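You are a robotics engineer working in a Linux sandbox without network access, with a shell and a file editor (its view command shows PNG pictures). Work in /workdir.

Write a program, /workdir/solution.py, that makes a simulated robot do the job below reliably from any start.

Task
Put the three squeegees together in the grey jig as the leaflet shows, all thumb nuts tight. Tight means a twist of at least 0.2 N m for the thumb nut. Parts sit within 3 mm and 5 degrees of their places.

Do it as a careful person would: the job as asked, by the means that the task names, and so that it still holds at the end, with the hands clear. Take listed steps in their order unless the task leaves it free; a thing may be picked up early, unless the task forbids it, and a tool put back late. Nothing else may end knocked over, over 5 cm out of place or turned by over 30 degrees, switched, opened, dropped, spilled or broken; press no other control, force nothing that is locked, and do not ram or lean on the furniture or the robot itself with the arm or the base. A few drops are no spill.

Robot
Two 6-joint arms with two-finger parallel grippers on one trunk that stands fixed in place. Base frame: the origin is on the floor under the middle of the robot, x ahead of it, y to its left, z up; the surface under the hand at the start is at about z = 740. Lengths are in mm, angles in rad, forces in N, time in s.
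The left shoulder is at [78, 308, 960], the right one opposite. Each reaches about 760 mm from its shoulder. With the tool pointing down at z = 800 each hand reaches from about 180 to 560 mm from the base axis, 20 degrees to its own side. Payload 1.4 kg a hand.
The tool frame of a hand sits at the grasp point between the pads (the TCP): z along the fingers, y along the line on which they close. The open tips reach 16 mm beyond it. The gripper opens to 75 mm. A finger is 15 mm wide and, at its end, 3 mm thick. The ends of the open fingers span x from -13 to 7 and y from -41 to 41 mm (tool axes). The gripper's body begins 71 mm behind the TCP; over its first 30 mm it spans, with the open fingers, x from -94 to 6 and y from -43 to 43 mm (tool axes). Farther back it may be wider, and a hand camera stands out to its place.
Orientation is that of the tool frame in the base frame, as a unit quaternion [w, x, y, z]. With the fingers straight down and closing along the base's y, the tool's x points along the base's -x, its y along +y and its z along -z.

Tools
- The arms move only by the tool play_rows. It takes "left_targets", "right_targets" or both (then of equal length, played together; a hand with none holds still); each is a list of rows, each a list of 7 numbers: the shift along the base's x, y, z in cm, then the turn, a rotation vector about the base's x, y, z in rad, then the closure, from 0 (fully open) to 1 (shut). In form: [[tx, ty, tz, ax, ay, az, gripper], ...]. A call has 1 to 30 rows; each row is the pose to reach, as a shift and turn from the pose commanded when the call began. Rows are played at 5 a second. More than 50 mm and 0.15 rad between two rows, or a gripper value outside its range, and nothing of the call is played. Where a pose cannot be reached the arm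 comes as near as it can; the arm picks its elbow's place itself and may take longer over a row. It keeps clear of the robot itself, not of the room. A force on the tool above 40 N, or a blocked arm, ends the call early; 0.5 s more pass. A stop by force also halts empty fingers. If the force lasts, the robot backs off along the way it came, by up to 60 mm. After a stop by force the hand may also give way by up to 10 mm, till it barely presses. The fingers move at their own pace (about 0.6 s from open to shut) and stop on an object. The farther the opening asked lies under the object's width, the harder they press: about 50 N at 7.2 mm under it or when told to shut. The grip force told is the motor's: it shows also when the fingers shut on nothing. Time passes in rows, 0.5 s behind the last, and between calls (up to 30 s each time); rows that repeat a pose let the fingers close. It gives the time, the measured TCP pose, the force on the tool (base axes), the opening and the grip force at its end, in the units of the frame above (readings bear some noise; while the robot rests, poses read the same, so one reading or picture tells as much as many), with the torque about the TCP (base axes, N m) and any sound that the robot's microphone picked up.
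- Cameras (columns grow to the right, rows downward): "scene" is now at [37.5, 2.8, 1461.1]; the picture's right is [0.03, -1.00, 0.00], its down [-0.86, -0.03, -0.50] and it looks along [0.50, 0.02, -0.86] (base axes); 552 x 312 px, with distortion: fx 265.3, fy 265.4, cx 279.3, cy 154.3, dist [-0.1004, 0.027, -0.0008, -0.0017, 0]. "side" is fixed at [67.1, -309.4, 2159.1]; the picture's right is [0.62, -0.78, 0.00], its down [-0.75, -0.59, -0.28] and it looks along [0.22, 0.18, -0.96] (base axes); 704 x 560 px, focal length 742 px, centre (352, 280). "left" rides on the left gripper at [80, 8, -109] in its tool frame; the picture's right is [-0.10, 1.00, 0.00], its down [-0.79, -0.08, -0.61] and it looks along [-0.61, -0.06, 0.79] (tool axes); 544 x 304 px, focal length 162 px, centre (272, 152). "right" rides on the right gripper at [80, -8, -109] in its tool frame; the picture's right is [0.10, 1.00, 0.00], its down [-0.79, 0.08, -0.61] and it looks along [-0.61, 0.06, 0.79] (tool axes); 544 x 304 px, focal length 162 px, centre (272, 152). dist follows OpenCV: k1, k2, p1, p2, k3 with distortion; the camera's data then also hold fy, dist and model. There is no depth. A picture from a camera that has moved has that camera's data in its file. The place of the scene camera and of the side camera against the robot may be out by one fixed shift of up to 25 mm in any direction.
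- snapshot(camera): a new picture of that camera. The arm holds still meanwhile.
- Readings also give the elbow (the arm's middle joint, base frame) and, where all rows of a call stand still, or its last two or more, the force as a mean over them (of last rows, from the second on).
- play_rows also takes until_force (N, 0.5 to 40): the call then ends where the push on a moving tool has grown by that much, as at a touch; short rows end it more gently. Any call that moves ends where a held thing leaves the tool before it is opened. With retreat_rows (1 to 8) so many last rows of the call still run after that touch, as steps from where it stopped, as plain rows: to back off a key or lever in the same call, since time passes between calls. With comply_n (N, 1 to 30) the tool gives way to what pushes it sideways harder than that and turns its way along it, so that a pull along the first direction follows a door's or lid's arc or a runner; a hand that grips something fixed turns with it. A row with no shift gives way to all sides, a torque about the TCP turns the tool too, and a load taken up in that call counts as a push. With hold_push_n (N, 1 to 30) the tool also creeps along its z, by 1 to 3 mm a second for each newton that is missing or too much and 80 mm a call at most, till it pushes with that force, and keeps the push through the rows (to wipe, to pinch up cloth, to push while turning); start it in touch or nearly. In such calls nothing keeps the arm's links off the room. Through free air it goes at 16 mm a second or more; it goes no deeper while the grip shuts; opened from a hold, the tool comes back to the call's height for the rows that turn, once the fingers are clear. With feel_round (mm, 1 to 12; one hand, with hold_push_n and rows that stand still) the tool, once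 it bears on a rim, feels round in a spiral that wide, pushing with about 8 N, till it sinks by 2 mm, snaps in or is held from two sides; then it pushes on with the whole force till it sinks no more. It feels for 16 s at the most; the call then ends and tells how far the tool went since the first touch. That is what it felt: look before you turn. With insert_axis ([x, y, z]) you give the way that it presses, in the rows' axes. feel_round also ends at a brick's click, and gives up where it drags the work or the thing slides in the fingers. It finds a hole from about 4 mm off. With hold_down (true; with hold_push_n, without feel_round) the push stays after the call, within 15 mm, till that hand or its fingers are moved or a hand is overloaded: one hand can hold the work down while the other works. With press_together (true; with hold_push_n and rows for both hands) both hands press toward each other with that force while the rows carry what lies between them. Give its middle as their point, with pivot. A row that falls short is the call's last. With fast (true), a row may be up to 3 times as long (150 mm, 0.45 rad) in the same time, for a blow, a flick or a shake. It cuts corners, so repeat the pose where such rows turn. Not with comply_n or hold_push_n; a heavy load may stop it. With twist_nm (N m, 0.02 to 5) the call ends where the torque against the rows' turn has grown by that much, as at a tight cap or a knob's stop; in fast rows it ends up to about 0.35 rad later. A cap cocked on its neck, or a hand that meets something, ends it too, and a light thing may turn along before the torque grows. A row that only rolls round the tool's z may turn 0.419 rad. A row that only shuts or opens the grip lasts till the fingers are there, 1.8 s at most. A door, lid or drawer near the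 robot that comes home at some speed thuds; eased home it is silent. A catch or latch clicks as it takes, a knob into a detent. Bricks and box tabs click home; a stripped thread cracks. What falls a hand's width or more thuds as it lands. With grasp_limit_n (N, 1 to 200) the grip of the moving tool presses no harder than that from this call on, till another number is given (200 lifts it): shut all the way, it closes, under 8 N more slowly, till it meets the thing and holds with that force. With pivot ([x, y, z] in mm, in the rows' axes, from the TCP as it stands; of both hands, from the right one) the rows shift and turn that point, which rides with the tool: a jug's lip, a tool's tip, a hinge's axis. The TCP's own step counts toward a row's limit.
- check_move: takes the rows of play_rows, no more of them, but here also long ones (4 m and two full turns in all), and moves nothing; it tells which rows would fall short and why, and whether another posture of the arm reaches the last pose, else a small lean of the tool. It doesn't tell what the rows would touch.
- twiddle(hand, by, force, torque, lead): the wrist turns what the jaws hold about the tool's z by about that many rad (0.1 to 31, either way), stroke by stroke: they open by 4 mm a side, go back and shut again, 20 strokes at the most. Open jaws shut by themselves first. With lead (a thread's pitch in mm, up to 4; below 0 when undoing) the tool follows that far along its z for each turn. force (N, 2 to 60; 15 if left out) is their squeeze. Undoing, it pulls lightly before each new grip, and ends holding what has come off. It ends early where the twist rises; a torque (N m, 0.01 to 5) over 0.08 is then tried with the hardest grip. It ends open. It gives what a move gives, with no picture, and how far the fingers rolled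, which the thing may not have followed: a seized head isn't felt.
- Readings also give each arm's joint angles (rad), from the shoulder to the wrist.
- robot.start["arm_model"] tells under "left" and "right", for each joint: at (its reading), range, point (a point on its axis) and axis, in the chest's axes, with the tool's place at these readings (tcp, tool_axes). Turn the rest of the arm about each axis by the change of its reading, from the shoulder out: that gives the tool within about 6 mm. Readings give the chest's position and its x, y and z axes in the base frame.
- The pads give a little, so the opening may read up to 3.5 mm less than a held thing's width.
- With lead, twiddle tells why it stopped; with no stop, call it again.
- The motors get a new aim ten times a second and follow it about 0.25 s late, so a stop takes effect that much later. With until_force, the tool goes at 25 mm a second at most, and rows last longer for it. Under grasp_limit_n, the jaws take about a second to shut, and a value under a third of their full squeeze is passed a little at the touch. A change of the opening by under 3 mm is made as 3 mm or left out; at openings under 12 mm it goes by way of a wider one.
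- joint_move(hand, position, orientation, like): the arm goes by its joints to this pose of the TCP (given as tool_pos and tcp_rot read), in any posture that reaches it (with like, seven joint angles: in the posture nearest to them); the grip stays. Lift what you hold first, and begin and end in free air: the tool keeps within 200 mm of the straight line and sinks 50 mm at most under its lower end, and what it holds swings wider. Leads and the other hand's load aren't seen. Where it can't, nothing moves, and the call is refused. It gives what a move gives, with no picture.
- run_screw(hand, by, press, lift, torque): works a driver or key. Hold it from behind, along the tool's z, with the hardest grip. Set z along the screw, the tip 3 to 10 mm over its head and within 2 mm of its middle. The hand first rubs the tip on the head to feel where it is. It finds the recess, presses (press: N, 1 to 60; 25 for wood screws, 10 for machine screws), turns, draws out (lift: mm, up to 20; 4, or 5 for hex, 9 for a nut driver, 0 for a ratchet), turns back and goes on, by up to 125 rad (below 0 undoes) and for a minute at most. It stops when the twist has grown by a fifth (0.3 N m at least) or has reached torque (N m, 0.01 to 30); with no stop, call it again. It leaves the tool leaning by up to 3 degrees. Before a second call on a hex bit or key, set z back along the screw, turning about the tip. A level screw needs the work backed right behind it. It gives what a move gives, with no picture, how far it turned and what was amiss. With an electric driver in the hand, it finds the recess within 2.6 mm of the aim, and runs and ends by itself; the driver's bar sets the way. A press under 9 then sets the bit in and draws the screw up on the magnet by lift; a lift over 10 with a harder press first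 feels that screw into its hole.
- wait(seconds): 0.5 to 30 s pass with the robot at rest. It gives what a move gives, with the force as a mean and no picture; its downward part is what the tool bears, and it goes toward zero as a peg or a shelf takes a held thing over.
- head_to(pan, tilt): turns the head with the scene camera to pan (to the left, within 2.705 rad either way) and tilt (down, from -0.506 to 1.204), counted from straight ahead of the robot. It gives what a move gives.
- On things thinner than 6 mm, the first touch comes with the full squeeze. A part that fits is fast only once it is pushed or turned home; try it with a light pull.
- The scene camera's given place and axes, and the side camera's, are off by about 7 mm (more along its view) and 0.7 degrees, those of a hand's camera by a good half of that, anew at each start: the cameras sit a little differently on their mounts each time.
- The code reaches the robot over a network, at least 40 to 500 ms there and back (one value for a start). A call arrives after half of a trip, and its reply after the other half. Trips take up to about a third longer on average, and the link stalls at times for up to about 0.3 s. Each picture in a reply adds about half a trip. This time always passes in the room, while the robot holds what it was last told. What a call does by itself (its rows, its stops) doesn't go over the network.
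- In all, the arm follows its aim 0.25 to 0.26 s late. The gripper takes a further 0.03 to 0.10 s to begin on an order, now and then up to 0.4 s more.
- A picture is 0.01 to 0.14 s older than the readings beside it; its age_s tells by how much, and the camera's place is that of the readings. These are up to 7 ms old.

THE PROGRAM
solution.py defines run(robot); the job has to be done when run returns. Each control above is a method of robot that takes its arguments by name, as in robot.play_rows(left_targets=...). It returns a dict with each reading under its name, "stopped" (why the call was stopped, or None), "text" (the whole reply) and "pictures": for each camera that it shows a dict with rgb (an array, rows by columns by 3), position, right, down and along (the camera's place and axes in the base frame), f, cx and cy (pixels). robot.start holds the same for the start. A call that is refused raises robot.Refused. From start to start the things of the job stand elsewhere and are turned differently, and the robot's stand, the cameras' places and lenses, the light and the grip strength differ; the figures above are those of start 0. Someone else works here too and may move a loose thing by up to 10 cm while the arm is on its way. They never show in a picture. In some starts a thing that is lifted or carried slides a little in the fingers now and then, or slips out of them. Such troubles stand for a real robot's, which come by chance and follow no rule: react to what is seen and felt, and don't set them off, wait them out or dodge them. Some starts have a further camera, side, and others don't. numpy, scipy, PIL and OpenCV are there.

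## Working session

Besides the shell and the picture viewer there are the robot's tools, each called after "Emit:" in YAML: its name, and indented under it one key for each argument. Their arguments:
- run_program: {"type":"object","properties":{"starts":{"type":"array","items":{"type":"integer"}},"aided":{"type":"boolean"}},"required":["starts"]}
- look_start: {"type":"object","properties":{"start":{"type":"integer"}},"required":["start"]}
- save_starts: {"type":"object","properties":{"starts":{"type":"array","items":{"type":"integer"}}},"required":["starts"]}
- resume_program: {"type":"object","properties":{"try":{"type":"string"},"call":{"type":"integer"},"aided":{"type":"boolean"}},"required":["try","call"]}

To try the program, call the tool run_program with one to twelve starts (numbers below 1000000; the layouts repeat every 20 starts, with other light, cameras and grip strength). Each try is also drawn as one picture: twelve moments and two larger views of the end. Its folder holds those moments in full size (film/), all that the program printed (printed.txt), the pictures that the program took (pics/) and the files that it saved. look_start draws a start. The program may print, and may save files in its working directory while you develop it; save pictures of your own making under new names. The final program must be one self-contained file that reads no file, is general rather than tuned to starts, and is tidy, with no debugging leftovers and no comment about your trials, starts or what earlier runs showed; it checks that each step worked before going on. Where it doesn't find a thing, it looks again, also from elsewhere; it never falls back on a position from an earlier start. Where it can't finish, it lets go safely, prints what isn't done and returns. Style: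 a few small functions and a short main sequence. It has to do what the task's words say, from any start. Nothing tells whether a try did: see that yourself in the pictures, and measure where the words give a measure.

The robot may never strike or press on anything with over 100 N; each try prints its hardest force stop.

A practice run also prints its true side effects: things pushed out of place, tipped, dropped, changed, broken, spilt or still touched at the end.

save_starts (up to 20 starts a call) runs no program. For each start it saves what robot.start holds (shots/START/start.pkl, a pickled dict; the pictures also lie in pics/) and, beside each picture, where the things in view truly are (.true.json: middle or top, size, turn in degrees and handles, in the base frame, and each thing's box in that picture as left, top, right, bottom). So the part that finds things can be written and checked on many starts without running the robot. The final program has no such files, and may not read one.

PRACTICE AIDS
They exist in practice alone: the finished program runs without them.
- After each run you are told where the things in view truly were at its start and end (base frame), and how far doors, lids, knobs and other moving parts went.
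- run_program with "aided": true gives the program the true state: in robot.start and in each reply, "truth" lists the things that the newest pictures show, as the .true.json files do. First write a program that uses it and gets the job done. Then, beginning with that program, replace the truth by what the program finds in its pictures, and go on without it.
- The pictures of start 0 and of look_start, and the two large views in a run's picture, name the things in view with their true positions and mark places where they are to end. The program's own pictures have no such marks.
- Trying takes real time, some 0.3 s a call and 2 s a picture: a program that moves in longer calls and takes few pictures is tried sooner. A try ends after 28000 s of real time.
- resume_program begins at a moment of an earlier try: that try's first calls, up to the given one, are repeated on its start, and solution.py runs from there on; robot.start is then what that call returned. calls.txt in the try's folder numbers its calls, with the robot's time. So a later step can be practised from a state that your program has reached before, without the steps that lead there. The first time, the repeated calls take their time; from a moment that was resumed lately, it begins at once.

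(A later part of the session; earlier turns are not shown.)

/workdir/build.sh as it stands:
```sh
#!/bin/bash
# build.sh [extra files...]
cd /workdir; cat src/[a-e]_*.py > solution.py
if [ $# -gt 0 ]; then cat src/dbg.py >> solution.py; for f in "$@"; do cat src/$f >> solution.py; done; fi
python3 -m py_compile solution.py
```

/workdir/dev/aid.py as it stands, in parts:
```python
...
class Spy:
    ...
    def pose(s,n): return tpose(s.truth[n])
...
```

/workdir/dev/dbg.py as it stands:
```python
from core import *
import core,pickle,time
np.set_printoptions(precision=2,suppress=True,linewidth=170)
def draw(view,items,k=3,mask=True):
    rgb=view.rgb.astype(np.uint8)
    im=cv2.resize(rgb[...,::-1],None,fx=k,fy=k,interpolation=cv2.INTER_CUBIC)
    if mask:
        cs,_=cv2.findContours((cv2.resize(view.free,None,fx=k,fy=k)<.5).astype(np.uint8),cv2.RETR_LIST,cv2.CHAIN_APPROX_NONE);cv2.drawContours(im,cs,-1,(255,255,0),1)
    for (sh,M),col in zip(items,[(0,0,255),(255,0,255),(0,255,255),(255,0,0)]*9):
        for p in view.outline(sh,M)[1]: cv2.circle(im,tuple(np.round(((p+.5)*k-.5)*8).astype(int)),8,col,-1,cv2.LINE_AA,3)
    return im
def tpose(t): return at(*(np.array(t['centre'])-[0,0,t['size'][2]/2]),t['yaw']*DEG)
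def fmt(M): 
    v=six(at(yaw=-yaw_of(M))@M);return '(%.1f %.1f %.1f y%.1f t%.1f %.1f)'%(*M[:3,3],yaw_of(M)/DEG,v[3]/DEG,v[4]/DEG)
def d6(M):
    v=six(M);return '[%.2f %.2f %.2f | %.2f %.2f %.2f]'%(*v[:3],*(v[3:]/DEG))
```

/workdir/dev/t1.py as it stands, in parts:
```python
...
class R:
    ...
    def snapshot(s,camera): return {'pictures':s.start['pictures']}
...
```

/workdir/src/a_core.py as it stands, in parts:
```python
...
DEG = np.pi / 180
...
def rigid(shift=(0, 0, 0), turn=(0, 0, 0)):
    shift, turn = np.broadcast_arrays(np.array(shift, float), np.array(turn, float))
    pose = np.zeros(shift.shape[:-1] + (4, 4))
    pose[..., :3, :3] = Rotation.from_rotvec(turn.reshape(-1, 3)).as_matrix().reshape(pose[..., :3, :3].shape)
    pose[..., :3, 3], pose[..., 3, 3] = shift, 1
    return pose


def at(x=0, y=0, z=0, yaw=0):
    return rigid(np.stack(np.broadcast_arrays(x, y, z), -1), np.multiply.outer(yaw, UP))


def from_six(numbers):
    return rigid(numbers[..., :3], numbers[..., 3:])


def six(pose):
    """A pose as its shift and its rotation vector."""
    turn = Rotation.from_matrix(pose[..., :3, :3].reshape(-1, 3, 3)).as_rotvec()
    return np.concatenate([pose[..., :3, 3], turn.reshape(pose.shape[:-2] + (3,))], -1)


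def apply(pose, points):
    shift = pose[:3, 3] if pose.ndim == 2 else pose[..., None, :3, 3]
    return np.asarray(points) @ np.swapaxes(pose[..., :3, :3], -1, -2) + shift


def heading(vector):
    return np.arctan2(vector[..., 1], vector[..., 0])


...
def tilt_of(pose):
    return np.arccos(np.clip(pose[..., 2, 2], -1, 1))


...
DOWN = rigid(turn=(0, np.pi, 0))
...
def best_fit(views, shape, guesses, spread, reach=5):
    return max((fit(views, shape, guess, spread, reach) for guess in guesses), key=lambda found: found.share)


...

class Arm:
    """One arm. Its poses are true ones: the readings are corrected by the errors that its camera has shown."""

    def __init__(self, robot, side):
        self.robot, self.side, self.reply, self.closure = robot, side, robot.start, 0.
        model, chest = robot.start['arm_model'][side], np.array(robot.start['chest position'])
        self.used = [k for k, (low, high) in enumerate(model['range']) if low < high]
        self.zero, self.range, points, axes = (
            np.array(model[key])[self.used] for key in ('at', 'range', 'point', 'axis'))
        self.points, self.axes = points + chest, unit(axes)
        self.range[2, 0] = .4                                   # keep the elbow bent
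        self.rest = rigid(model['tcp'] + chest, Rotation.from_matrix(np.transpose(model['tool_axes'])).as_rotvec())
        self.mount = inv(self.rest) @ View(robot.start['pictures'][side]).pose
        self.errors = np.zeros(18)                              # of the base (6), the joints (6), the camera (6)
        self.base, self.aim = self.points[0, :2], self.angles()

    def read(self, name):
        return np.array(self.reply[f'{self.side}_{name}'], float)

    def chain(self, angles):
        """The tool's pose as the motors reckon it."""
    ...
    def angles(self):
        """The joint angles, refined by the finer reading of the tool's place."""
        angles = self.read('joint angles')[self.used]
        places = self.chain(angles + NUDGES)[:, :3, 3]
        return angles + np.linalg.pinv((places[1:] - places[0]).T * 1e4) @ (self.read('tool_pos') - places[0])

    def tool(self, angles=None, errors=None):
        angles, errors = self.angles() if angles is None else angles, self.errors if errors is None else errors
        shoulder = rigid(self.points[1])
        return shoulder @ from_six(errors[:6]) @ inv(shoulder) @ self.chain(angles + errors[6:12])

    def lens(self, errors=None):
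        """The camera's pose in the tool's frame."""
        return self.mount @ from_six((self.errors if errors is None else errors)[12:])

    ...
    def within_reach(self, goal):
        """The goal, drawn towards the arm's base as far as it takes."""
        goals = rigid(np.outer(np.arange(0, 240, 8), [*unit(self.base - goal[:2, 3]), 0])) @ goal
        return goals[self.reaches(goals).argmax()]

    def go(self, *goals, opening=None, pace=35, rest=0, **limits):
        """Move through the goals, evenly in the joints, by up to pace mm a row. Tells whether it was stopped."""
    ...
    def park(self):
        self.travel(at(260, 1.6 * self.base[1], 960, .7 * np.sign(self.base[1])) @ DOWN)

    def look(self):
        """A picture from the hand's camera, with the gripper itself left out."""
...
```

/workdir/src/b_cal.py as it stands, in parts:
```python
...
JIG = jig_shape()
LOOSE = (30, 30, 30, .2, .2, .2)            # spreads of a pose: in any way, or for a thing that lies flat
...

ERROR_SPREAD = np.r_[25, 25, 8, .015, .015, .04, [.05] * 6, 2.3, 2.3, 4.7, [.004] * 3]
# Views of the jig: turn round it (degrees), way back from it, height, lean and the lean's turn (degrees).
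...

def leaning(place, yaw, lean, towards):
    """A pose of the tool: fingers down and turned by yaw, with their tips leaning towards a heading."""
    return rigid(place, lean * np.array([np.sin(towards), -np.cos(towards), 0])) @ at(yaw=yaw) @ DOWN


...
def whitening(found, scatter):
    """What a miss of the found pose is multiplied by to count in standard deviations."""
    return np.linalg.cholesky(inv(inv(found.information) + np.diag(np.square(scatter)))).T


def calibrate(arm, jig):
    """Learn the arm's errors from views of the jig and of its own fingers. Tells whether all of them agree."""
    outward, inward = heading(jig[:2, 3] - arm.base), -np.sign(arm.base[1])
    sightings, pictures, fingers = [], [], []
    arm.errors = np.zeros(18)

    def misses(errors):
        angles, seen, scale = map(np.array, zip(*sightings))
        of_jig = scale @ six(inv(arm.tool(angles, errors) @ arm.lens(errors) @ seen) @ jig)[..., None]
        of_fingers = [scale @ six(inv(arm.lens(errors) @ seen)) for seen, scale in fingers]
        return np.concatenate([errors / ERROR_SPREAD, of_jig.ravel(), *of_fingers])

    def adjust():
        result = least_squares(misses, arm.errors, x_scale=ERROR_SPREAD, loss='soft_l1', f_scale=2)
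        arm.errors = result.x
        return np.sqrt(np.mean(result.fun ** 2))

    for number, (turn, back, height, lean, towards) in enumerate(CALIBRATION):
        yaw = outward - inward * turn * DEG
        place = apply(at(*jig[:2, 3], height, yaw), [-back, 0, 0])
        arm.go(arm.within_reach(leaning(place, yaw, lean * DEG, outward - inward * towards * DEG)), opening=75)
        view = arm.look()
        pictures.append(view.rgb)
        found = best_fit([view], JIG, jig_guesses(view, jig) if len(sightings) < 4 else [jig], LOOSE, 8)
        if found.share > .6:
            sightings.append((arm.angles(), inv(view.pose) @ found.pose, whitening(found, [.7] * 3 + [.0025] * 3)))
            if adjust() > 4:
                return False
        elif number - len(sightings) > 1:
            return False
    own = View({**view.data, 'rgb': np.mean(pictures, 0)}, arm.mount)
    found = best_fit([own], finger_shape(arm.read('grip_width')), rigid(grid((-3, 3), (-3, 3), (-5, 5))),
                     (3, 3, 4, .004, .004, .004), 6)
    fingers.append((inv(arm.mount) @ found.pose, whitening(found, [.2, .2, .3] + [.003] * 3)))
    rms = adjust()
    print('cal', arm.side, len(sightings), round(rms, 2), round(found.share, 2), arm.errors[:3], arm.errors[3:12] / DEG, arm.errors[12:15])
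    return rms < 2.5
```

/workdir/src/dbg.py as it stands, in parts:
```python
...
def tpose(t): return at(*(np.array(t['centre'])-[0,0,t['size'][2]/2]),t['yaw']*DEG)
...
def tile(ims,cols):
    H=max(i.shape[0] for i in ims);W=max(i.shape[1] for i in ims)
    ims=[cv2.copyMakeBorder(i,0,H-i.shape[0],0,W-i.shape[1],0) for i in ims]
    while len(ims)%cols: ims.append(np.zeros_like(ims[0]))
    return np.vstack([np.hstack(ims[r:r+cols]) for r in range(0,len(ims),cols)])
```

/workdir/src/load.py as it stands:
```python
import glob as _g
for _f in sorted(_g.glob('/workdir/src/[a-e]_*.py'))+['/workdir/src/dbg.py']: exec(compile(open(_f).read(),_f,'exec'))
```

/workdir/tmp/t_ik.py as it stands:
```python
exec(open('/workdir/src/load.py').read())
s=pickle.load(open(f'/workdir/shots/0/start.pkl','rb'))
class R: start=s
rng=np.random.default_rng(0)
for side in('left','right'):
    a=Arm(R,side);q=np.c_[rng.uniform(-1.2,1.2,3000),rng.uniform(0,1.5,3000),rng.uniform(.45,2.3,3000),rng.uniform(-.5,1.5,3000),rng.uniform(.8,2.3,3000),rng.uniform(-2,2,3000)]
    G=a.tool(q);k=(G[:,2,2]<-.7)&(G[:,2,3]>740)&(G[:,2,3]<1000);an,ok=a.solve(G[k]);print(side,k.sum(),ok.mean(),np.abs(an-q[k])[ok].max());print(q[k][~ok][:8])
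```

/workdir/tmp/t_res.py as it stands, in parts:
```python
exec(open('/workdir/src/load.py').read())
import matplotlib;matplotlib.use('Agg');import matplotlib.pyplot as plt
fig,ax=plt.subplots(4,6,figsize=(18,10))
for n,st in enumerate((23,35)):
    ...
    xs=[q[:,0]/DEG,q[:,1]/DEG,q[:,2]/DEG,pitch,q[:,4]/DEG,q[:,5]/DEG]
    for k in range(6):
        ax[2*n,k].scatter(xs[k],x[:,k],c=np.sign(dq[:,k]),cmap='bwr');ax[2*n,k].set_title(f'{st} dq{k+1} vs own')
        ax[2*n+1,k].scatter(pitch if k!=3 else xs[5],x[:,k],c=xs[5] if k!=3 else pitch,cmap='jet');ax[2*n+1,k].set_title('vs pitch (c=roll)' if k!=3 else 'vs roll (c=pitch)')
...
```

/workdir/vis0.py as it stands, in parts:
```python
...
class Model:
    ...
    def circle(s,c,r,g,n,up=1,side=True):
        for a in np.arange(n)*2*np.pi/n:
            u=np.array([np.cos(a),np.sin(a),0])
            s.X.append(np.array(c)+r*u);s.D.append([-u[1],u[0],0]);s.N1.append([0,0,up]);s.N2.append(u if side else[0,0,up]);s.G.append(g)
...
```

View /workdir/tmp/m.png

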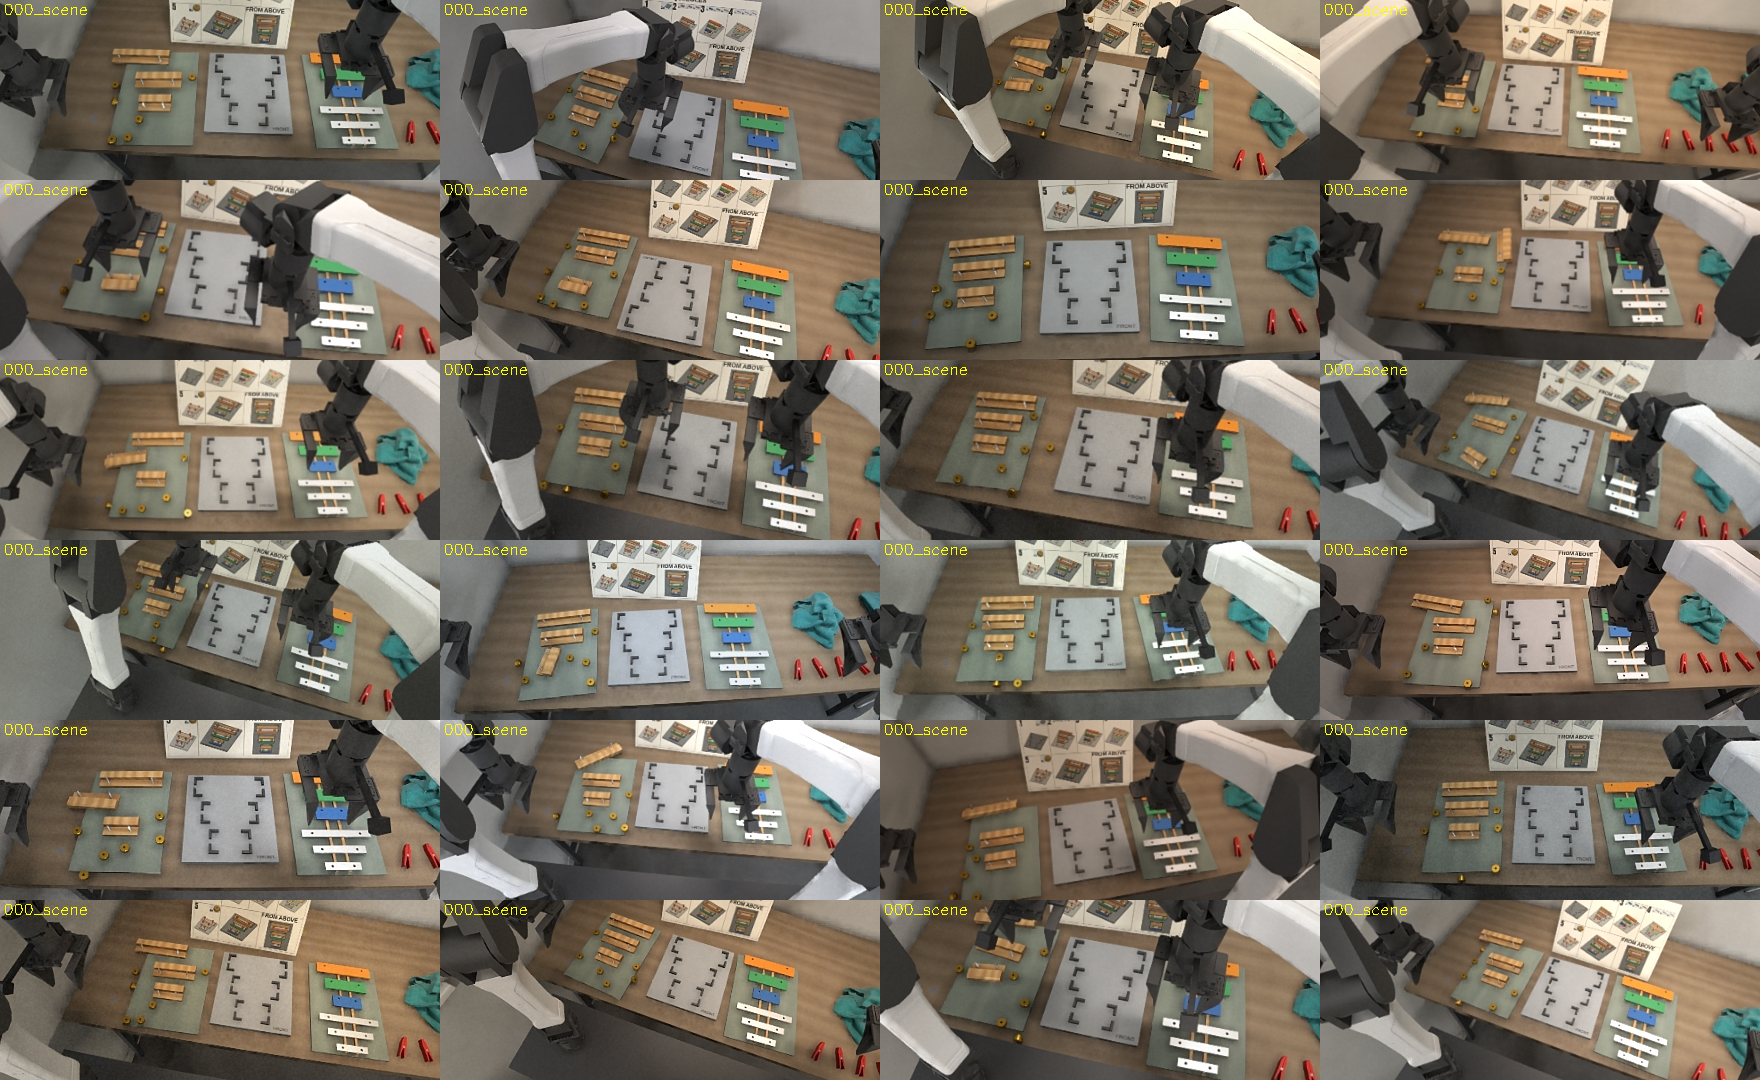

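```bash
cd /workdir; cat >> src/dbg.py <<'E'
def scatter(x,y,c=None,title='',W=230,H=170):
    im=np.full((H,W,3),255,np.uint8);x,y=np.array(x,float),np.array(y,float);c=np.zeros(len(x)) if c is None else np.array(c,float)
    n=lambda v:(v-v.min())/(np.ptp(v)+1e-9)
    col=cv2.applyColorMap((n(c)*255).astype(np.uint8)[None],cv2.COLORMAP_JET)[0]
    for a,b,k in zip(n(x),n(y),col): cv2.circle(im,(int(8+a*(W-16)),int(H-20-b*(H-42))),2,k.tolist(),-1)
    cv2.putText(im,'%s y%.1f..%.1f'%(title,y.min(),y.max()),(2,12),0,.38,(0,0,0));cv2.putText(im,'x %.0f..%.0f'%(x.min(),x.max()),(2,H-4),0,.38,(0,0,0))
    cv2.rectangle(im,(0,0),(W-1,H-1),(150,150,150));return im
E
python3 - <<'E'
s=open('tmp/t_res.py').read()
s=s.replace("import matplotlib;matplotlib.use('Agg');import matplotlib.pyplot as plt\nfig,ax=plt.subplots(4,6,figsize=(18,10))","ims=[]")
s=s[:s.index("    for k in range(6):\n        ax")]+"""    ims+=[scatter(xs[k],x[:,k],np.sign(dq[:,k]),f'{st} dq{k+1} own') for k in range(6)]
cv2.imwrite('/workdir/tmp/m.png',tile(ims,6))
"""
open('tmp/t_res.py','w').write(s)
E
python3 tmp/t_res.py
```

```text
70 [0.9 0.9 1.  1.  1.  1.  1.  1.  1.  1.  1.  1.  1.  1.  1.  1.  1.  1.  1.  1.  1.  1.  1.  1.  1.  1.  1.  1.  1.  1.  1.  1.  1.  0.9 1.  1.  1.  1.  0.9 1.  1.  1.
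 1.  1.  1.  1.  1.  1.  0.9 1.  1.  1.  1.  0.9 1.  1.  1.  1.  1.  1.  1.  1.  1.  1.  1.  1.  1.  1.  1.  1. ]
rms 3.3055162546674888 [  4.92   4.69 -14.21] [ 0.02  0.2  -0.37 -0.55  1.23 -4.45  9.11  0.1  -1.7 ] [-0.7  -4.91  9.7 ]
70 [0.9 1.  1.  1.  1.  1.  1.  1.  1.  1.  1.  1.  1.  1.  1.  1.  1.  1.  1.  1.  1.  1.  1.  1.  1.  1.  1.  1.  1.  1.  1.  1.  1.  0.9 1.  1.  1.  1.  0.9 1.  1.  1.
 1.  1.  1.  1.  1.  0.9 0.9 1.  1.  0.9 1.  1.  1.  1.  1.  1.  1.  1.  0.9 1.  1.  1.  1.  1.  1.  1.  1.  1. ]
rms 1.6293723553999078 [-11.92  -5.92  14.38] [-0.69  0.33 -0.18 -0.34 -0.16  2.63 -5.97 -2.93  2.36] [ 4.91 -0.63  6.8 ]
```

View /workdir/tmp/m.png

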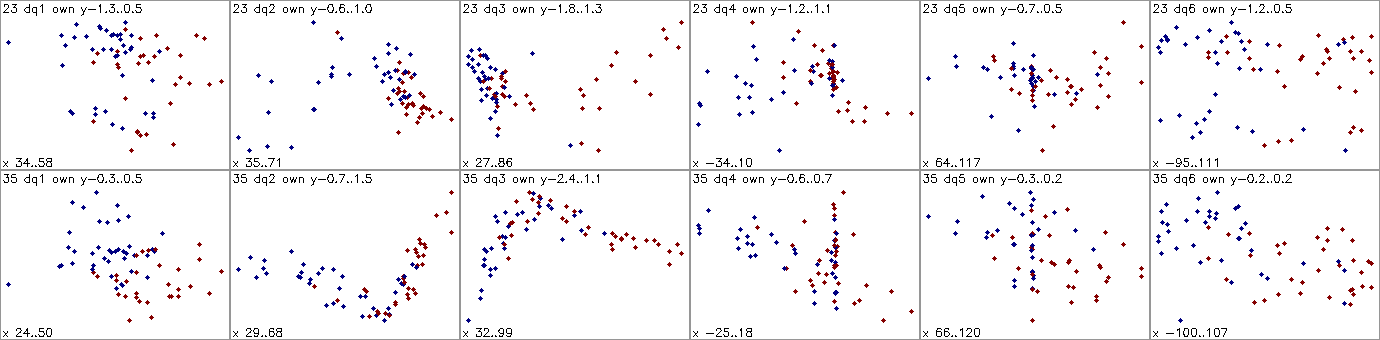

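```bash
cd /workdir; cat > tmp/t_res.py <<'E'
exec(open('/workdir/src/load.py').read())
ims=[]
for n,st in enumerate((23,35)):
    d=pickle.load(open(f'/workdir/runs/022_start{st}/res.pkl','rb'))
    class R: start=d['start']
    a=Arm(R,'right');jig=d['jig'];O=d['out'];a.errors[12:]=d['errors'][12:]
    q=np.array([o['q'] for o in O]);seen=np.array([o['seen'] for o in O]);dq=q-np.array([o['before'] for o in O])
    read=a.chain(q);true=jig@inv(seen)@inv(a.lens())
    H=at(yaw=-q[:,0])[:,:3,:3]
    dp=(H@(true[:,:3,3]-read[:,:3,3])[...,None])[...,0];dr=(H@six(true@inv(read))[:,3:,None])[...,0]/DEG
    e=np.c_[dp,dr];pitch=(q[:,1]+q[:,2]+q[:,3]-np.pi)/DEG
    for nm,x,c in(('idx',np.arange(70),q[:,5]),('roll',q[:,5]/DEG,pitch),('q3',q[:,2]/DEG,pitch)):
        ims+=[scatter(x,e[:,k],c,f'{st} {"r t z Rr Rt Rz".split()[k]} {nm}',H=140) for k in range(6)]
cv2.imwrite('/workdir/tmp/m.png',tile(ims,6))
E
python3 tmp/t_res.py
```

```text
(no output)
```

View /workdir/tmp/m.png

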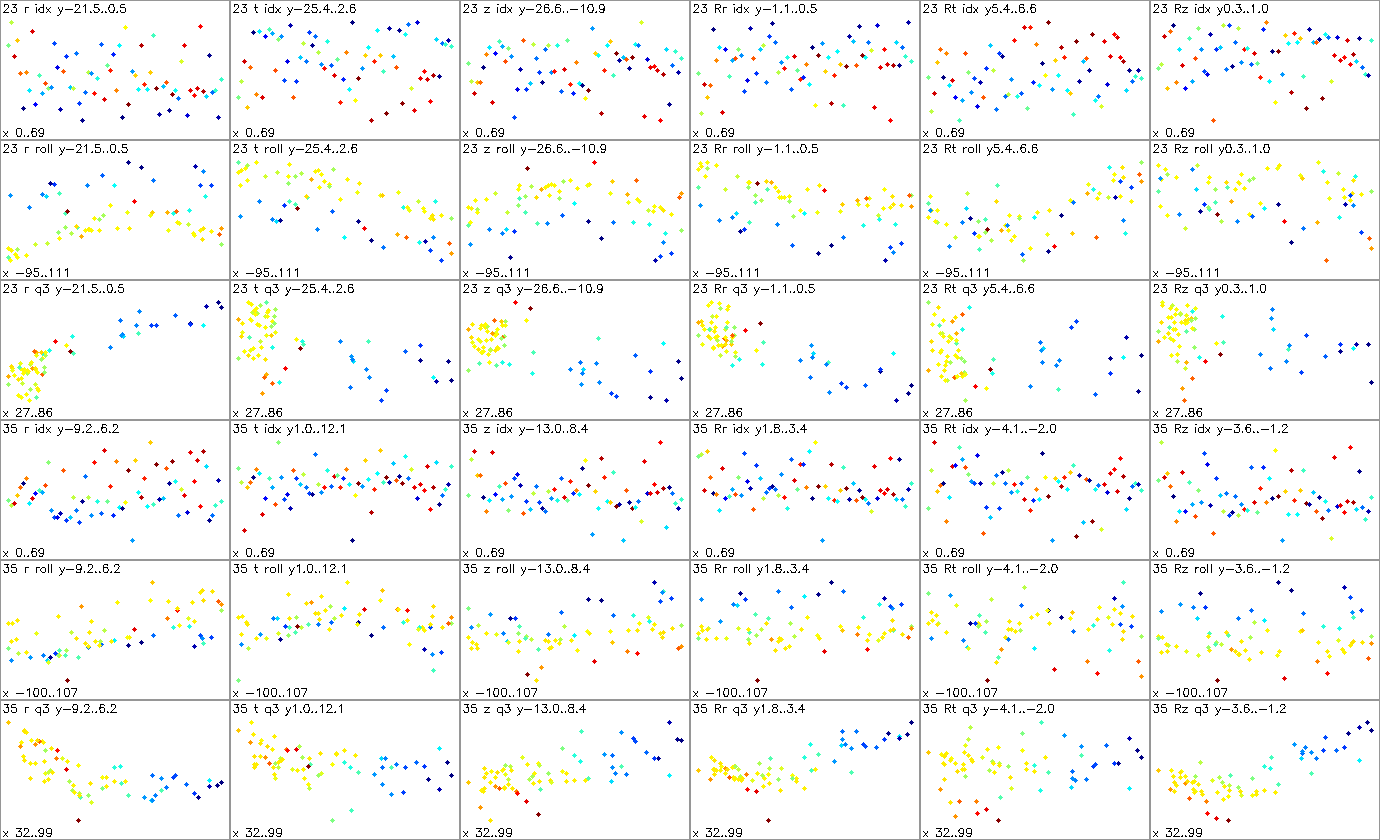

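```bash
cd /workdir; cat > tmp/t_res2.py <<'E'
exec(open('/workdir/src/load.py').read())
for n,st in enumerate((23,35)):
    d=pickle.load(open(f'/workdir/runs/022_start{st}/res.pkl','rb'))
    class R: start=d['start']
    a=Arm(R,'right');jig=d['jig'];O=d['out']
    q=np.array([o['q'] for o in O]);seen=np.array([o['seen'] for o in O]);S=np.array([o['scale'] for o in O]);dq=q-np.array([o['before'] for o in O])
    res=lambda e,x=0,T=np.eye(4):(S@six(inv(T@a.tool(q+x,e)@a.lens(e)@seen)@jig)[...,None])[...,0]
    r=least_squares(lambda e:np.r_[e/ERROR_SPREAD,res(e).ravel()],np.zeros(18),x_scale=ERROR_SPREAD);e=r.x
    r0=res(e);J=[(res(e,np.eye(6)[k]*1e-4)-r0)*1e4 for k in range(6)]
    base=[((res(e+np.eye(18)[k]*1e-4)-r0)*1e4).ravel() for k in range(18)]
    P=a.chain(q);pitch=q[:,1]+q[:,2]+q[:,3]-np.pi;Hd=at(yaw=q[:,0])
    D={f'q{k+1}':J[k] for k in range(6)}
    for k in range(3): D['rtz'[k]]=(res(e,0,rigid(Hd[:,:3,k]*1e-2))-r0)*100;D['tool'+'xyz'[k]]=(res(e,0,rigid(P[:,:3,k]*1e-2))-r0)*100
    F={'1':np.ones(len(q)),'pitch':pitch,'|pitch|':abs(pitch),'tilt':tilt_of(P@DOWN),'tilt2':tilt_of(P@DOWN)**2,'z':P[:,2,3]/100}
    for k in range(6):
        F[f'q{k+1}']=q[:,k];F[f'sgn dq{k+1}']=np.sign(dq[:,k])
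        for m in(1,2,3,4):F[f'sin{m}q{k+1}']=np.sin(m*q[:,k]);F[f'cos{m}q{k+1}']=np.cos(m*q[:,k])
    C={f'{dn}*{fn}':(Dv*f[:,None]).ravel() for dn,Dv in D.items() for fn,f in F.items()}
    A=list(base);y=r0.ravel();names=[];print(st,'rms',np.sqrt(np.mean(y**2)))
    def rms(A):
        M=np.array(A).T;c=np.linalg.lstsq(M,-y,rcond=1e-9)[0];return np.sqrt(np.mean((M@c+y)**2)),c
    for it in range(8):
        sc=sorted((rms(A+[v])[0],k) for k,v in C.items());A.append(C[sc[0][1]]);names.append(sc[0][1]);print('  ',[(round(float(s),2),k) for s,k in sc[:4]])
    print(dict(zip(names,np.round(rms(A)[1][18:],3).tolist())))
E
python3 tmp/t_res2.py
```

```text
23 rms 3.1615335723825506
   [(1.77, 't*sin1q3'), (1.86, 't*sin4q3'), (1.89, 't*cos2q3'), (1.9, 't*cos4q2')]
   [(1.58, 't*sin3q1'), (1.61, 'r*cos3q3'), (1.63, 'q1*sgn dq1'), (1.64, 'r*sin4q3')]
   [(1.44, 'r*cos3q3'), (1.46, 'q5*cos3q3'), (1.46, 'r*sin4q3'), (1.47, 'q4*cos3q3')]
   [(1.3, 'q5*cos3q3'), (1.33, 't*cos4q3'), (1.33, 't*q3'), (1.34, 't*sin2q3')]
   [(1.21, 'q1*sgn dq1'), (1.24, 't*sgn dq1'), (1.25, 'q1*sgn dq5'), (1.26, 'q5*sgn dq1')]
   [(1.17, 't*cos4q3'), (1.17, 't*sin2q3'), (1.17, 't*cos3q2'), (1.17, 't*q3')]
   [(1.14, 'q5*sin4q4'), (1.14, 'toolx*cos3q4'), (1.14, 'q5*sin1q4'), (1.14, 'q5*cos3q4')]
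   [(1.11, 'toolx*cos3q4'), (1.12, 'tooly*sgn dq1'), (1.12, 'toolx*1'), (1.12, 'tooly*cos4q1')]
{'t*sin1q3': -28.999, 't*sin3q1': 11.027, 'r*cos3q3': -5.468, 'q5*cos3q3': -0.007, 'q1*sgn dq1': -0.002, 't*cos4q3': 2.678, 'q5*sin4q4': 0.004, 'toolx*cos3q4': -1.822}
35 rms 1.6108963943810042
   [(1.41, 'q1*sin1q3'), (1.41, 'r*sin1q3'), (1.42, 'q1*cos2q3'), (1.43, 'q1*sin2q2')]
   [(1.17, 'r*sin1q3'), (1.21, 'r*sin2q2'), (1.24, 'r*cos3q3'), (1.25, 'r*cos4q2')]
   [(1.05, 'q1*sgn dq1'), (1.09, 't*sgn dq1'), (1.1, 'q1*cos2q3'), (1.1, 'q1*sin3q3')]
   [(0.97, 'q1*sin3q3'), (0.97, 'q1*cos4q3'), (0.97, 'q1*cos2q3'), (0.98, 'r*cos4q3')]
   [(0.9, 'r*cos4q3'), (0.92, 'z*cos3q3'), (0.92, 'z*sin4q3'), (0.93, 'z*cos3q2')]
   [(0.84, 'z*sin1q3'), (0.84, 'z*sin4q3'), (0.85, 'toolz*sin4q3'), (0.85, 'z*cos3q3')]
   [(0.8, 'r*1'), (0.8, 'r*cos2q3'), (0.8, 'r*z'), (0.8, 'r*sin3q3')]
   [(0.77, 'q2*cos4q3'), (0.78, 'q3*cos4q3'), (0.78, 'z*cos4q3'), (0.78, 'z*sin3q3')]
{'q1*sin1q3': -0.053, 'r*sin1q3': -22.976, 'q1*sgn dq1': -0.002, 'q1*sin3q3': -0.007, 'r*cos4q3': 3.258, 'z*sin1q3': 11.211, 'r*1': 12.953, 'q2*cos4q3': 0.002}/workdir/src/a_core.py:25: DeprecationWarning: Numpy has detected that you (may be) writing to an array with
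overlapping memory from np.broadcast_arrays. If this is intentional
set the WRITEABLE flag True or make a copy immediately before writing.
  pose[..., :3, :3] = Rotation.from_rotvec(turn.reshape(-1, 3)).as_matrix().reshape(pose[..., :3, :3].shape)
```

```bash
cd /workdir; sed -i 's/    shift, turn = np.broadcast_arrays(np.array(shift, float), np.array(turn, float))/    shift, turn = (np.array(part, float) for part in np.broadcast_arrays(shift, turn))/' src/a_core.py; cat > tmp/t_res3.py <<'E'
exec(open('/workdir/src/load.py').read())
ims=[]
for n,st in enumerate((23,35)):
    d=pickle.load(open(f'/workdir/runs/022_start{st}/res.pkl','rb'))
    class R: start=d['start']
    a=Arm(R,'right');jig=d['jig'];O=d['out']
    q=np.array([o['q'] for o in O]);seen=np.array([o['seen'] for o in O]);S=np.array([o['scale'] for o in O]);dq=q-np.array([o['before'] for o in O])
    # orientation only fit
    rot=lambda e:six(inv(a.tool(q,e)@a.lens(e)@seen)@jig)
    e0=d['errors'].copy()
    def f(p):
        e=np.zeros(18);e[12:15]=e0[12:15];e[[8,10,11,15,16,17]]=p[:6];e[9]=p[6];e[8]=0;e[6]=p[0];return e
    r=least_squares(lambda p:np.r_[rot(f(p))[:,3:].ravel()/.002,p/.05],np.zeros(7));e=f(r.x);print(st,r.x/DEG,'rot rms deg',rot(e)[:,3:].std(0)/DEG)
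    true=jig@inv(seen)@inv(a.lens(e));H=at(yaw=-q[:,0])[:,:3,:3]
    W=np.array([-44,0,-166,1.]);dp=(H@((true@W-a.tool(q,e)@W)[:,:3,None]))[...,0];dr=(H@six(true@inv(a.tool(q,e)))[:,3:,None])[...,0]/DEG
    E=np.c_[dp,dr]
    for nm,x,c in(('q3',q[:,2]/DEG,q[:,5]),('roll',q[:,5]/DEG,q[:,2])):
        ims+=[scatter(x,E[:,k],c,f'{st} {"r t z Rr Rt Rz".split()[k]} {nm}',H=150) for k in range(6)]
cv2.imwrite('/workdir/tmp/m.png',tile(ims,6))
E
python3 tmp/t_res3.py
```

```text
23 [-0.35 -0.   -0.55  0.02  0.15 -0.57  6.01] rot rms deg [0.21 0.17 0.15]
35 [-0.54 -2.6   1.11  0.09 -0.96  0.66 -2.84] rot rms deg [0.14 0.15 0.18]
```

View /workdir/tmp/m.png

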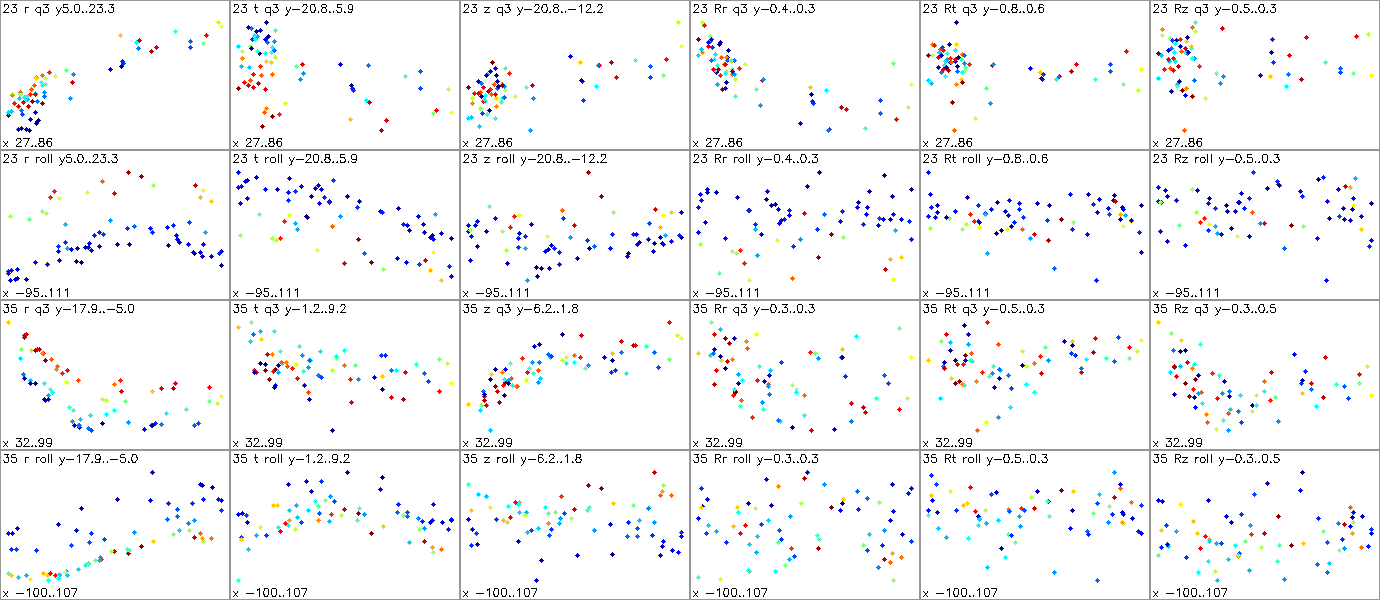

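```bash
cd /workdir; cat > tmp/t_res4.py <<'E'
exec(open('/workdir/src/load.py').read())
for n,st in enumerate((23,35)):
    d=pickle.load(open(f'/workdir/runs/022_start{st}/res.pkl','rb'))
    class R: start=d['start']
    a=Arm(R,'right');jig=d['jig'];O=d['out']
    q=np.array([o['q'] for o in O]);seen=np.array([o['seen'] for o in O]);S=np.array([o['scale'] for o in O]);dq=q-np.array([o['before'] for o in O])
    H=at(yaw=q[:,0])[:,:3,:3]
    def model(p,kind):
        e=p[:18];x=p[18:];qq=q.copy()
        if 'b' in kind: qq[:,0]+=x[0]*.002*np.sign(dq[:,0])
        P=a.tool(qq,e);ramp=np.maximum(0,(55+5*x[1])*DEG-q[:,2])/.4 if 'k' in kind else np.maximum(0,55*DEG-q[:,2])/.4
        if 'e' in kind: ramp=np.exp(-(q[:,2]-.5)/.3)
        if 'c' in kind:
            e0=e.copy();e0[9:12]=0;w=P[:,:3,3]-a.tool(qq,e0)[:,:3,3];P[:,:3,3]-=w*(1+x[2]*('a' in kind)-x[3]*ramp*('m' in kind))[:,None]
        if 'v' in kind: P[:,:3,3]+=(H@x[4:7]*10)*ramp[:,None]
        if 'o' in kind: P[:,:3,3]+=(H@x[7:10]*10)
        if 'l' in kind: P[:,:3,3]+=(H@x[10:13]*5)*(q[:,2,None]-1)
        if 'w' in kind: P[:,:3,3]+=(x[13:16]*10)*ramp[:,None]
        if 'r' in kind: P[:,:3,:3]=rigid(turn=(H@x[16:19]*.01)*ramp[:,None])[:,:3,:3]@P[:,:3,:3]
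        return (S@six(inv(P@a.lens(e)@seen)@jig)[...,None])[...,0]
    for kind in('','c','cm','cma','cv','cw','ov','cvb','cvbk','cvbo','cvbl','cvbe','cvbr','cvbolr','cvbolrwma'):
        r=least_squares(lambda p:np.r_[p[:18]/ERROR_SPREAD,p[18:],model(p,kind).ravel()],np.zeros(37),x_scale=np.r_[ERROR_SPREAD,np.ones(19)]);p=r.x
        print(st,kind,'rms %.2f'%np.sqrt(np.mean(model(p,kind)**2)),p[:3].round(0),(p[3:12]/DEG).round(1),p[12:15].round(1),p[18:][abs(p[18:])>1e-3].round(1))
E
python3 tmp/t_res4.py
```

```text
23  rms 3.16 [  3.   7. -15.] [ 0.7  0.  -0.5 -0.8  1.7 -4.5  9.2  0.4 -2.2] [-1.3 -5.4 10.6] []
23 c rms 3.92 [-3. -5. 49.] [ 0.4  0.1 -0.4 -0.6  5.9 -0.1  0.5  0.3 -1.8] [ -2.7 -10.   16.7] []
23 cm rms 2.08 [21.  2. 14.] [-0.1 -1.  -0.1 -0.1  0.6  5.2  0.9 -0.8  0.5] [-3.8 -3.4  8.3] [3.8]
23 cma rms 1.91 [17.  3.  9.] [-0.1 -0.8 -0.1 -0.  -1.2  7.   0.7 -0.6  0.1] [-2.5 -4.2  9.3] [2.9 5.9]
23 cv rms 1.85 [27.  5. 13.] [-0.  -0.1 -0.1 -0.1 -1.   6.6  0.5 -0.1 -0.9] [-1.1 -3.3  7.7] [-1.6  1.1 -0.1]
23 cw rms 1.78 [27.  6. 15.] [ 0.4 -0.6 -0.1 -0.1 -0.6  7.   0.3 -0.1 -0.9] [-1.4 -4.5 10. ] [-1.9 -0.4 -0.1]
23 ov rms 1.36 [22. 30. -2.] [-0.6  0.3 -0.1 -0.1 -0.   0.1  5.4 -0.2 -0.9] [-1.1 -1.4  4.5] [-0.9  1.2 -0.1 -2.3 -2.1 -0.3]
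23 cvb rms 1.75 [25.  3. 13.] [-0.4  0.1 -0.1 -0.  -0.9  5.9  0.6 -0.1 -0.8] [-1.1 -3.   7.1] [-0.9 -1.5  1.1 -0.1]
23 cvbk rms 1.72 [28.  5. 10.] [-0.4  0.2 -0.1 -0.1 -1.6  6.7  0.5 -0.1 -0.9] [-1.2 -2.2  6. ] [-0.8  1.  -1.4  0.9 -0.1]
23 cvbo rms 1.43 [12. 24.  6.] [-0.8  0.3 -0.1 -0.  -0.5  5.   0.8 -0.3 -0.9] [-1.8 -2.6  6.3] [-0.8 -1.5  1.2  0.  -0.9 -2.4  0.9]
23 cvbl rms 1.57 [32. 10.  1.] [-0.5  0.3 -0.1 -0.  -4.2  9.4  0.3 -0.1 -0.8] [-1.2 -1.2  4.4] [-0.8 -0.9  1.1 -0.2  3.6 -0.2  0.7]
23 cvbe rms 1.91 [26.  3. 13.] [-0.4  0.2 -0.1 -0.1 -1.1  5.8  0.8 -0.1 -0.9] [-1.2 -4.   8.3] [-0.8 -2.   1.4 -0.1]
23 cvbr rms 1.66 [26.  1. 12.] [-0.5 -0.2  0.   0.1 -0.7  5.7  0.7 -0.  -0.4] [-0.9 -3.   7.2] [-0.9 -1.5  1.  -0.   0.8  0.2  0.3]
23 cvbolr rms 1.18 [18. 23.  2.] [-0.7  0.1  0.   0.1 -2.7  7.6  0.4 -0.  -0.5] [-1.6 -1.4  4.6] [-0.9 -0.9  1.2 -0.1 -0.6 -2.1  0.3  2.9  0.3  0.1  0.7  0.3  0.1]
23 cvbolrwma rms 1.11 [26. 13. -1.] [-0.8  0.   0.   0.1  0.   0.6  4.8 -0.1 -0.5] [-1.3 -1.5  4.8] [-0.9 -0.9  0.  -1.  -0.5 -0.1 -1.4 -0.9 -0.2  0.4  0.3 -0.3 -1.1  1.3 -0.1  0.7  0.2  0.1]
35  rms 1.61 [-11.  -6.  15.] [-0.7  0.2 -0.2 -0.3 -0.3  3.1 -6.3 -3.   2.4] [ 4.8 -0.7  7.1] []
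35 c rms 2.78 [-13.   6. -16.] [ 0.2  0.4 -0.3 -0.6 -0.7 -1.1 -1.3 -2.2  1.9] [6.2 2.7 2.4] []
35 cm rms 2.00 [-16.   0.   2.] [ 0.5  0.2 -0.3 -0.5  2.2 -2.5 -2.4 -2.1  1.3] [6.9 1.3 5.5] [1.]
35 cma rms 1.20 [-14.  -8.   8.] [-0.4 -0.3 -0.1 -0.3  0.9  0.3 -4.1 -3.1  2.4] [ 4.8 -0.2  7.1] [-0.9  0.4]
35 cv rms 1.88 [-18.  -1. -18.] [ 0.2  0.5 -0.2 -0.4 -1.3 -1.8  0.1 -2.1  2.1] [6.2 0.3 6.5] [ 1.   0.4 -0.6]
35 cw rms 1.86 [-19.  -2. -18.] [ 0.2  0.5 -0.2 -0.4 -1.2 -2.1  0.2 -2.1  2.1] [6.1 0.5 6.1] [ 0.6  1.  -0.5]
35 ov rms 1.02 [ 3.  0. -1.] [-0.9  0.5 -0.2 -0.2 -0.4 -0.8 -2.6 -2.9  2.5] [4.9 1.9 3.5] [ 0.8  0.5 -0.3 -1.9  0.2 -0.2]
35 cvb rms 1.73 [-19.  -3. -19.] [-0.   0.8 -0.2 -0.4 -1.5 -2.3  0.3 -2.1  2.2] [6.2 1.  5.3] [-1.1  1.1  0.5 -0.5]
35 cvbk rms 1.73 [-19.  -3. -18.] [-0.1  0.9 -0.2 -0.4 -1.5 -2.3  0.3 -2.1  2.2] [6.2 0.8 5.6] [-1.1  0.3  1.   0.4 -0.5]
35 cvbo rms 1.57 [ 5. -1. -8.] [-0.5  1.4 -0.2 -0.3 -1.4 -3.5  0.6 -2.1  2.3] [6.6 3.2 1.5] [-0.8  1.2  0.5 -0.4 -2.3  1.2 -1.3]
35 cvbl rms 1.60 [-21.  -5. -12.] [-0.2  1.  -0.2 -0.4 -0.4 -3.8  0.4 -2.2  2.2] [ 6.3 -0.8  7.8] [-1.1  0.7  0.6 -0.3 -1.7  0.4  0.1]
35 cvbe rms 1.67 [-20.  -6. -14.] [-0.2  0.9 -0.2 -0.4 -1.2 -2.6  0.2 -2.2  2.3] [ 6.4 -0.4  7. ] [-1.1  1.8  0.6 -0.7]
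35 cvbr rms 1.72 [-19.  -3. -19.] [-0.1  0.7 -0.2 -0.4 -1.4 -2.4  0.3 -2.2  2.3] [6.2 1.1 5.2] [-1.1  1.1  0.4 -0.5  0.3 -0.   0.4]
35 cvbolr rms 1.44 [-2. -4. -4.] [-0.6  1.3 -0.2 -0.3  1.1 -6.2  0.9 -2.2  2.4] [6.6 1.2 4.4] [-0.8  0.9  0.5 -0.4 -2.2  1.1 -0.6 -2.   0.3 -0.6  0.2 -0.   0.4]
35 cvbolrwma rms 0.74 [-6. -6. -1.] [-1.   0.3 -0.1 -0.3 -0.7  0.1 -3.  -3.1  2.6] [4.5 1.8 3.8] [-0.9 -1.  -0.  -0.1  0.2 -0.2 -0.7  0.1 -0.1  0.3  0.1  0.   0.6  0.7 -0.2  0.4 -0.   0.9]
```

```bash
cd /workdir; python3 - <<'E'
t=open('src/a_core.py').read()
t=t.replace("""        self.errors = np.zeros(18)                              # of the base (6), the joints (6), the camera (6)
""","""        self.errors = np.zeros(len(ERROR_SPREAD))
""")
t=t.replace("""class Arm:""","""# An arm's errors: of its base (6), joints (6) and camera (6), and shifts that turn with it, when bent and stretched.
ERROR_SPREAD = np.r_[20, 20, 6, .015, .015, .01, .015, .015, .02, [.06] * 3, 2.3, 2.3, 4.7, [.006] * 3, 15, 15, 5, 10, 10, 3]
STRETCHED = .96                             # the elbow's angle below which the readings begin to stray


class Arm:""")
t=t.replace("""        shoulder = rigid(self.points[1])
        return shoulder @ from_six(errors[:6]) @ inv(shoulder) @ self.chain(angles + errors[6:12])
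""","""        shoulder, pose = rigid(self.points[1]), self.chain(angles + errors[6:12])
        shift = errors[18:21] + errors[21:] * np.maximum(0, STRETCHED - angles[..., 2:3]) / .4
        pose[..., :3, 3] += Rotation.from_rotvec(self.axes[0] * angles[..., :1].reshape(-1, 1)).apply(
            shift.reshape(-1, 3)).reshape(shift.shape)
        return shoulder @ from_six(errors[:6]) @ inv(shoulder) @ pose
""")
t=t.replace("""        pose[..., :3, 3] += Rotation.from_rotvec(self.axes[0] * angles[..., :1].reshape(-1, 1)).apply(
            shift.reshape(-1, 3)).reshape(shift.shape)
""","""        pose[..., :3, 3:] += rigid(turn=self.axes[0] * angles[..., :1])[..., :3, :3] @ shift[..., None]
""")
t=t.replace("errors)[12:])","errors)[12:18])")
open('src/a_core.py','w').write(t)
s=open('src/b_cal.py').read()
a=s.index('ERROR_SPREAD =');b=s.index('def leaning')
s=s[:a]+'''# Places to see the jig from: the arm's turn inwards (degrees), reach, height, lean and its turn inwards (degrees).
CALIBRATION = ((35, 300, 950, 0, 0), (15, 330, 880, 0, 0), (55, 330, 880, 0, 0), (40, 280, 840, 15, 0),
               (60, 400, 850, 15, -90), (55, 500, 850, 10, 0), (45, 450, 830, 0, 0), (35, 530, 840, 25, 0),
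               (25, 400, 830, 20, 90), (20, 510, 840, 0, 0), (5, 560, 850, 20, 0), (-15, 490, 880, 0, 0),
               (-5, 420, 870, 15, 90), (0, 300, 860, 10, 90), (30, 380, 830, 10, 180))


'''+s[b:]
s=s.replace("""    outward, inward = heading(jig[:2, 3] - arm.base), -np.sign(arm.base[1])
    sightings, pictures, fingers = [], [], []
    arm.errors = np.zeros(18)
""","""    inward, sightings, pictures, fingers = -np.sign(arm.base[1]) * DEG, [], [], []
    arm.errors = np.zeros(len(ERROR_SPREAD))
""")
a=s.index("    for number, (turn, back");b=s.index("        view = arm.look()")
s=s[:a]+'''    for number, (turn, reach, height, lean, towards) in enumerate(CALIBRATION):
        place = at(*arm.base, height, inward * turn) @ at(reach)
        roll = np.clip(heading(apply(inv(place), jig[:3, 3])), -1.7, 1.7)
        goal = leaning(place[:3, 3], inward * turn + roll, lean * DEG, inward * (turn + towards))
        arm.go(arm.within_reach(goal), opening=75)
'''+s[b:]
s=s.replace("arm.errors[12:15])","arm.errors[12:15], arm.errors[18:])")
open('src/b_cal.py','w').write(s)
E
cat > src/x_res.py <<'E'
def run(robot):
    arms=[Arm(robot,s) for s in('left','right')];R={}
    for a in arms:a.park()
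    robot.head_to(pan=0,tilt=1.0);rep=robot.snapshot(camera='scene')
    jig=tpose([t for t in rep['truth'] if 'jig' in t['name']][0])
    for a in arms:
        print(calibrate(a,jig));rng=np.random.default_rng(1);out=[];inw=-np.sign(a.base[1])*DEG
        for k in range(25):
            turn=rng.uniform(-15,55)*inw;lean=rng.choice([0,0,5,10,20,28])*DEG
            place=at(*a.base,rng.uniform(830,860),turn)@at(rng.uniform(280,540));before=a.angles()
            roll=np.clip(heading(apply(inv(place),jig[:3,3]))+rng.uniform(-.5,.5),-1.8,1.8)
            a.go(a.within_reach(leaning(place[:3,3],turn+roll,lean,turn+rng.uniform(-120,120)*DEG)));v=a.look()
            f=best_fit([v],JIG,[jig],LOOSE,8)
            out.append(dict(q=a.angles(),before=before,seen=inv(v.pose)@f.pose,share=f.share,scale=whitening(f,[.7]*3+[.0025]*3),info=f.information,err=six(inv(jig)@f.pose)))
        E=np.array([o['err'] for o in out if o['share']>.6]);E[:,3:]/=DEG;print(len(E),'test rms',np.sqrt((E**2).mean(0)),'max',abs(E).max(0))
        a.park();R[a.side]=dict(jig=jig,out=out,start=robot.start,errors=a.errors)
    pickle.dump(R,open('res.pkl','wb'))
E
./build.sh x_res.py; python3 tmp/t_ik.py
```

```text
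left 687 1.0 1.4155343563970746e-14
[]
right 669 1.0 1.8041124150158794e-14
[]
```

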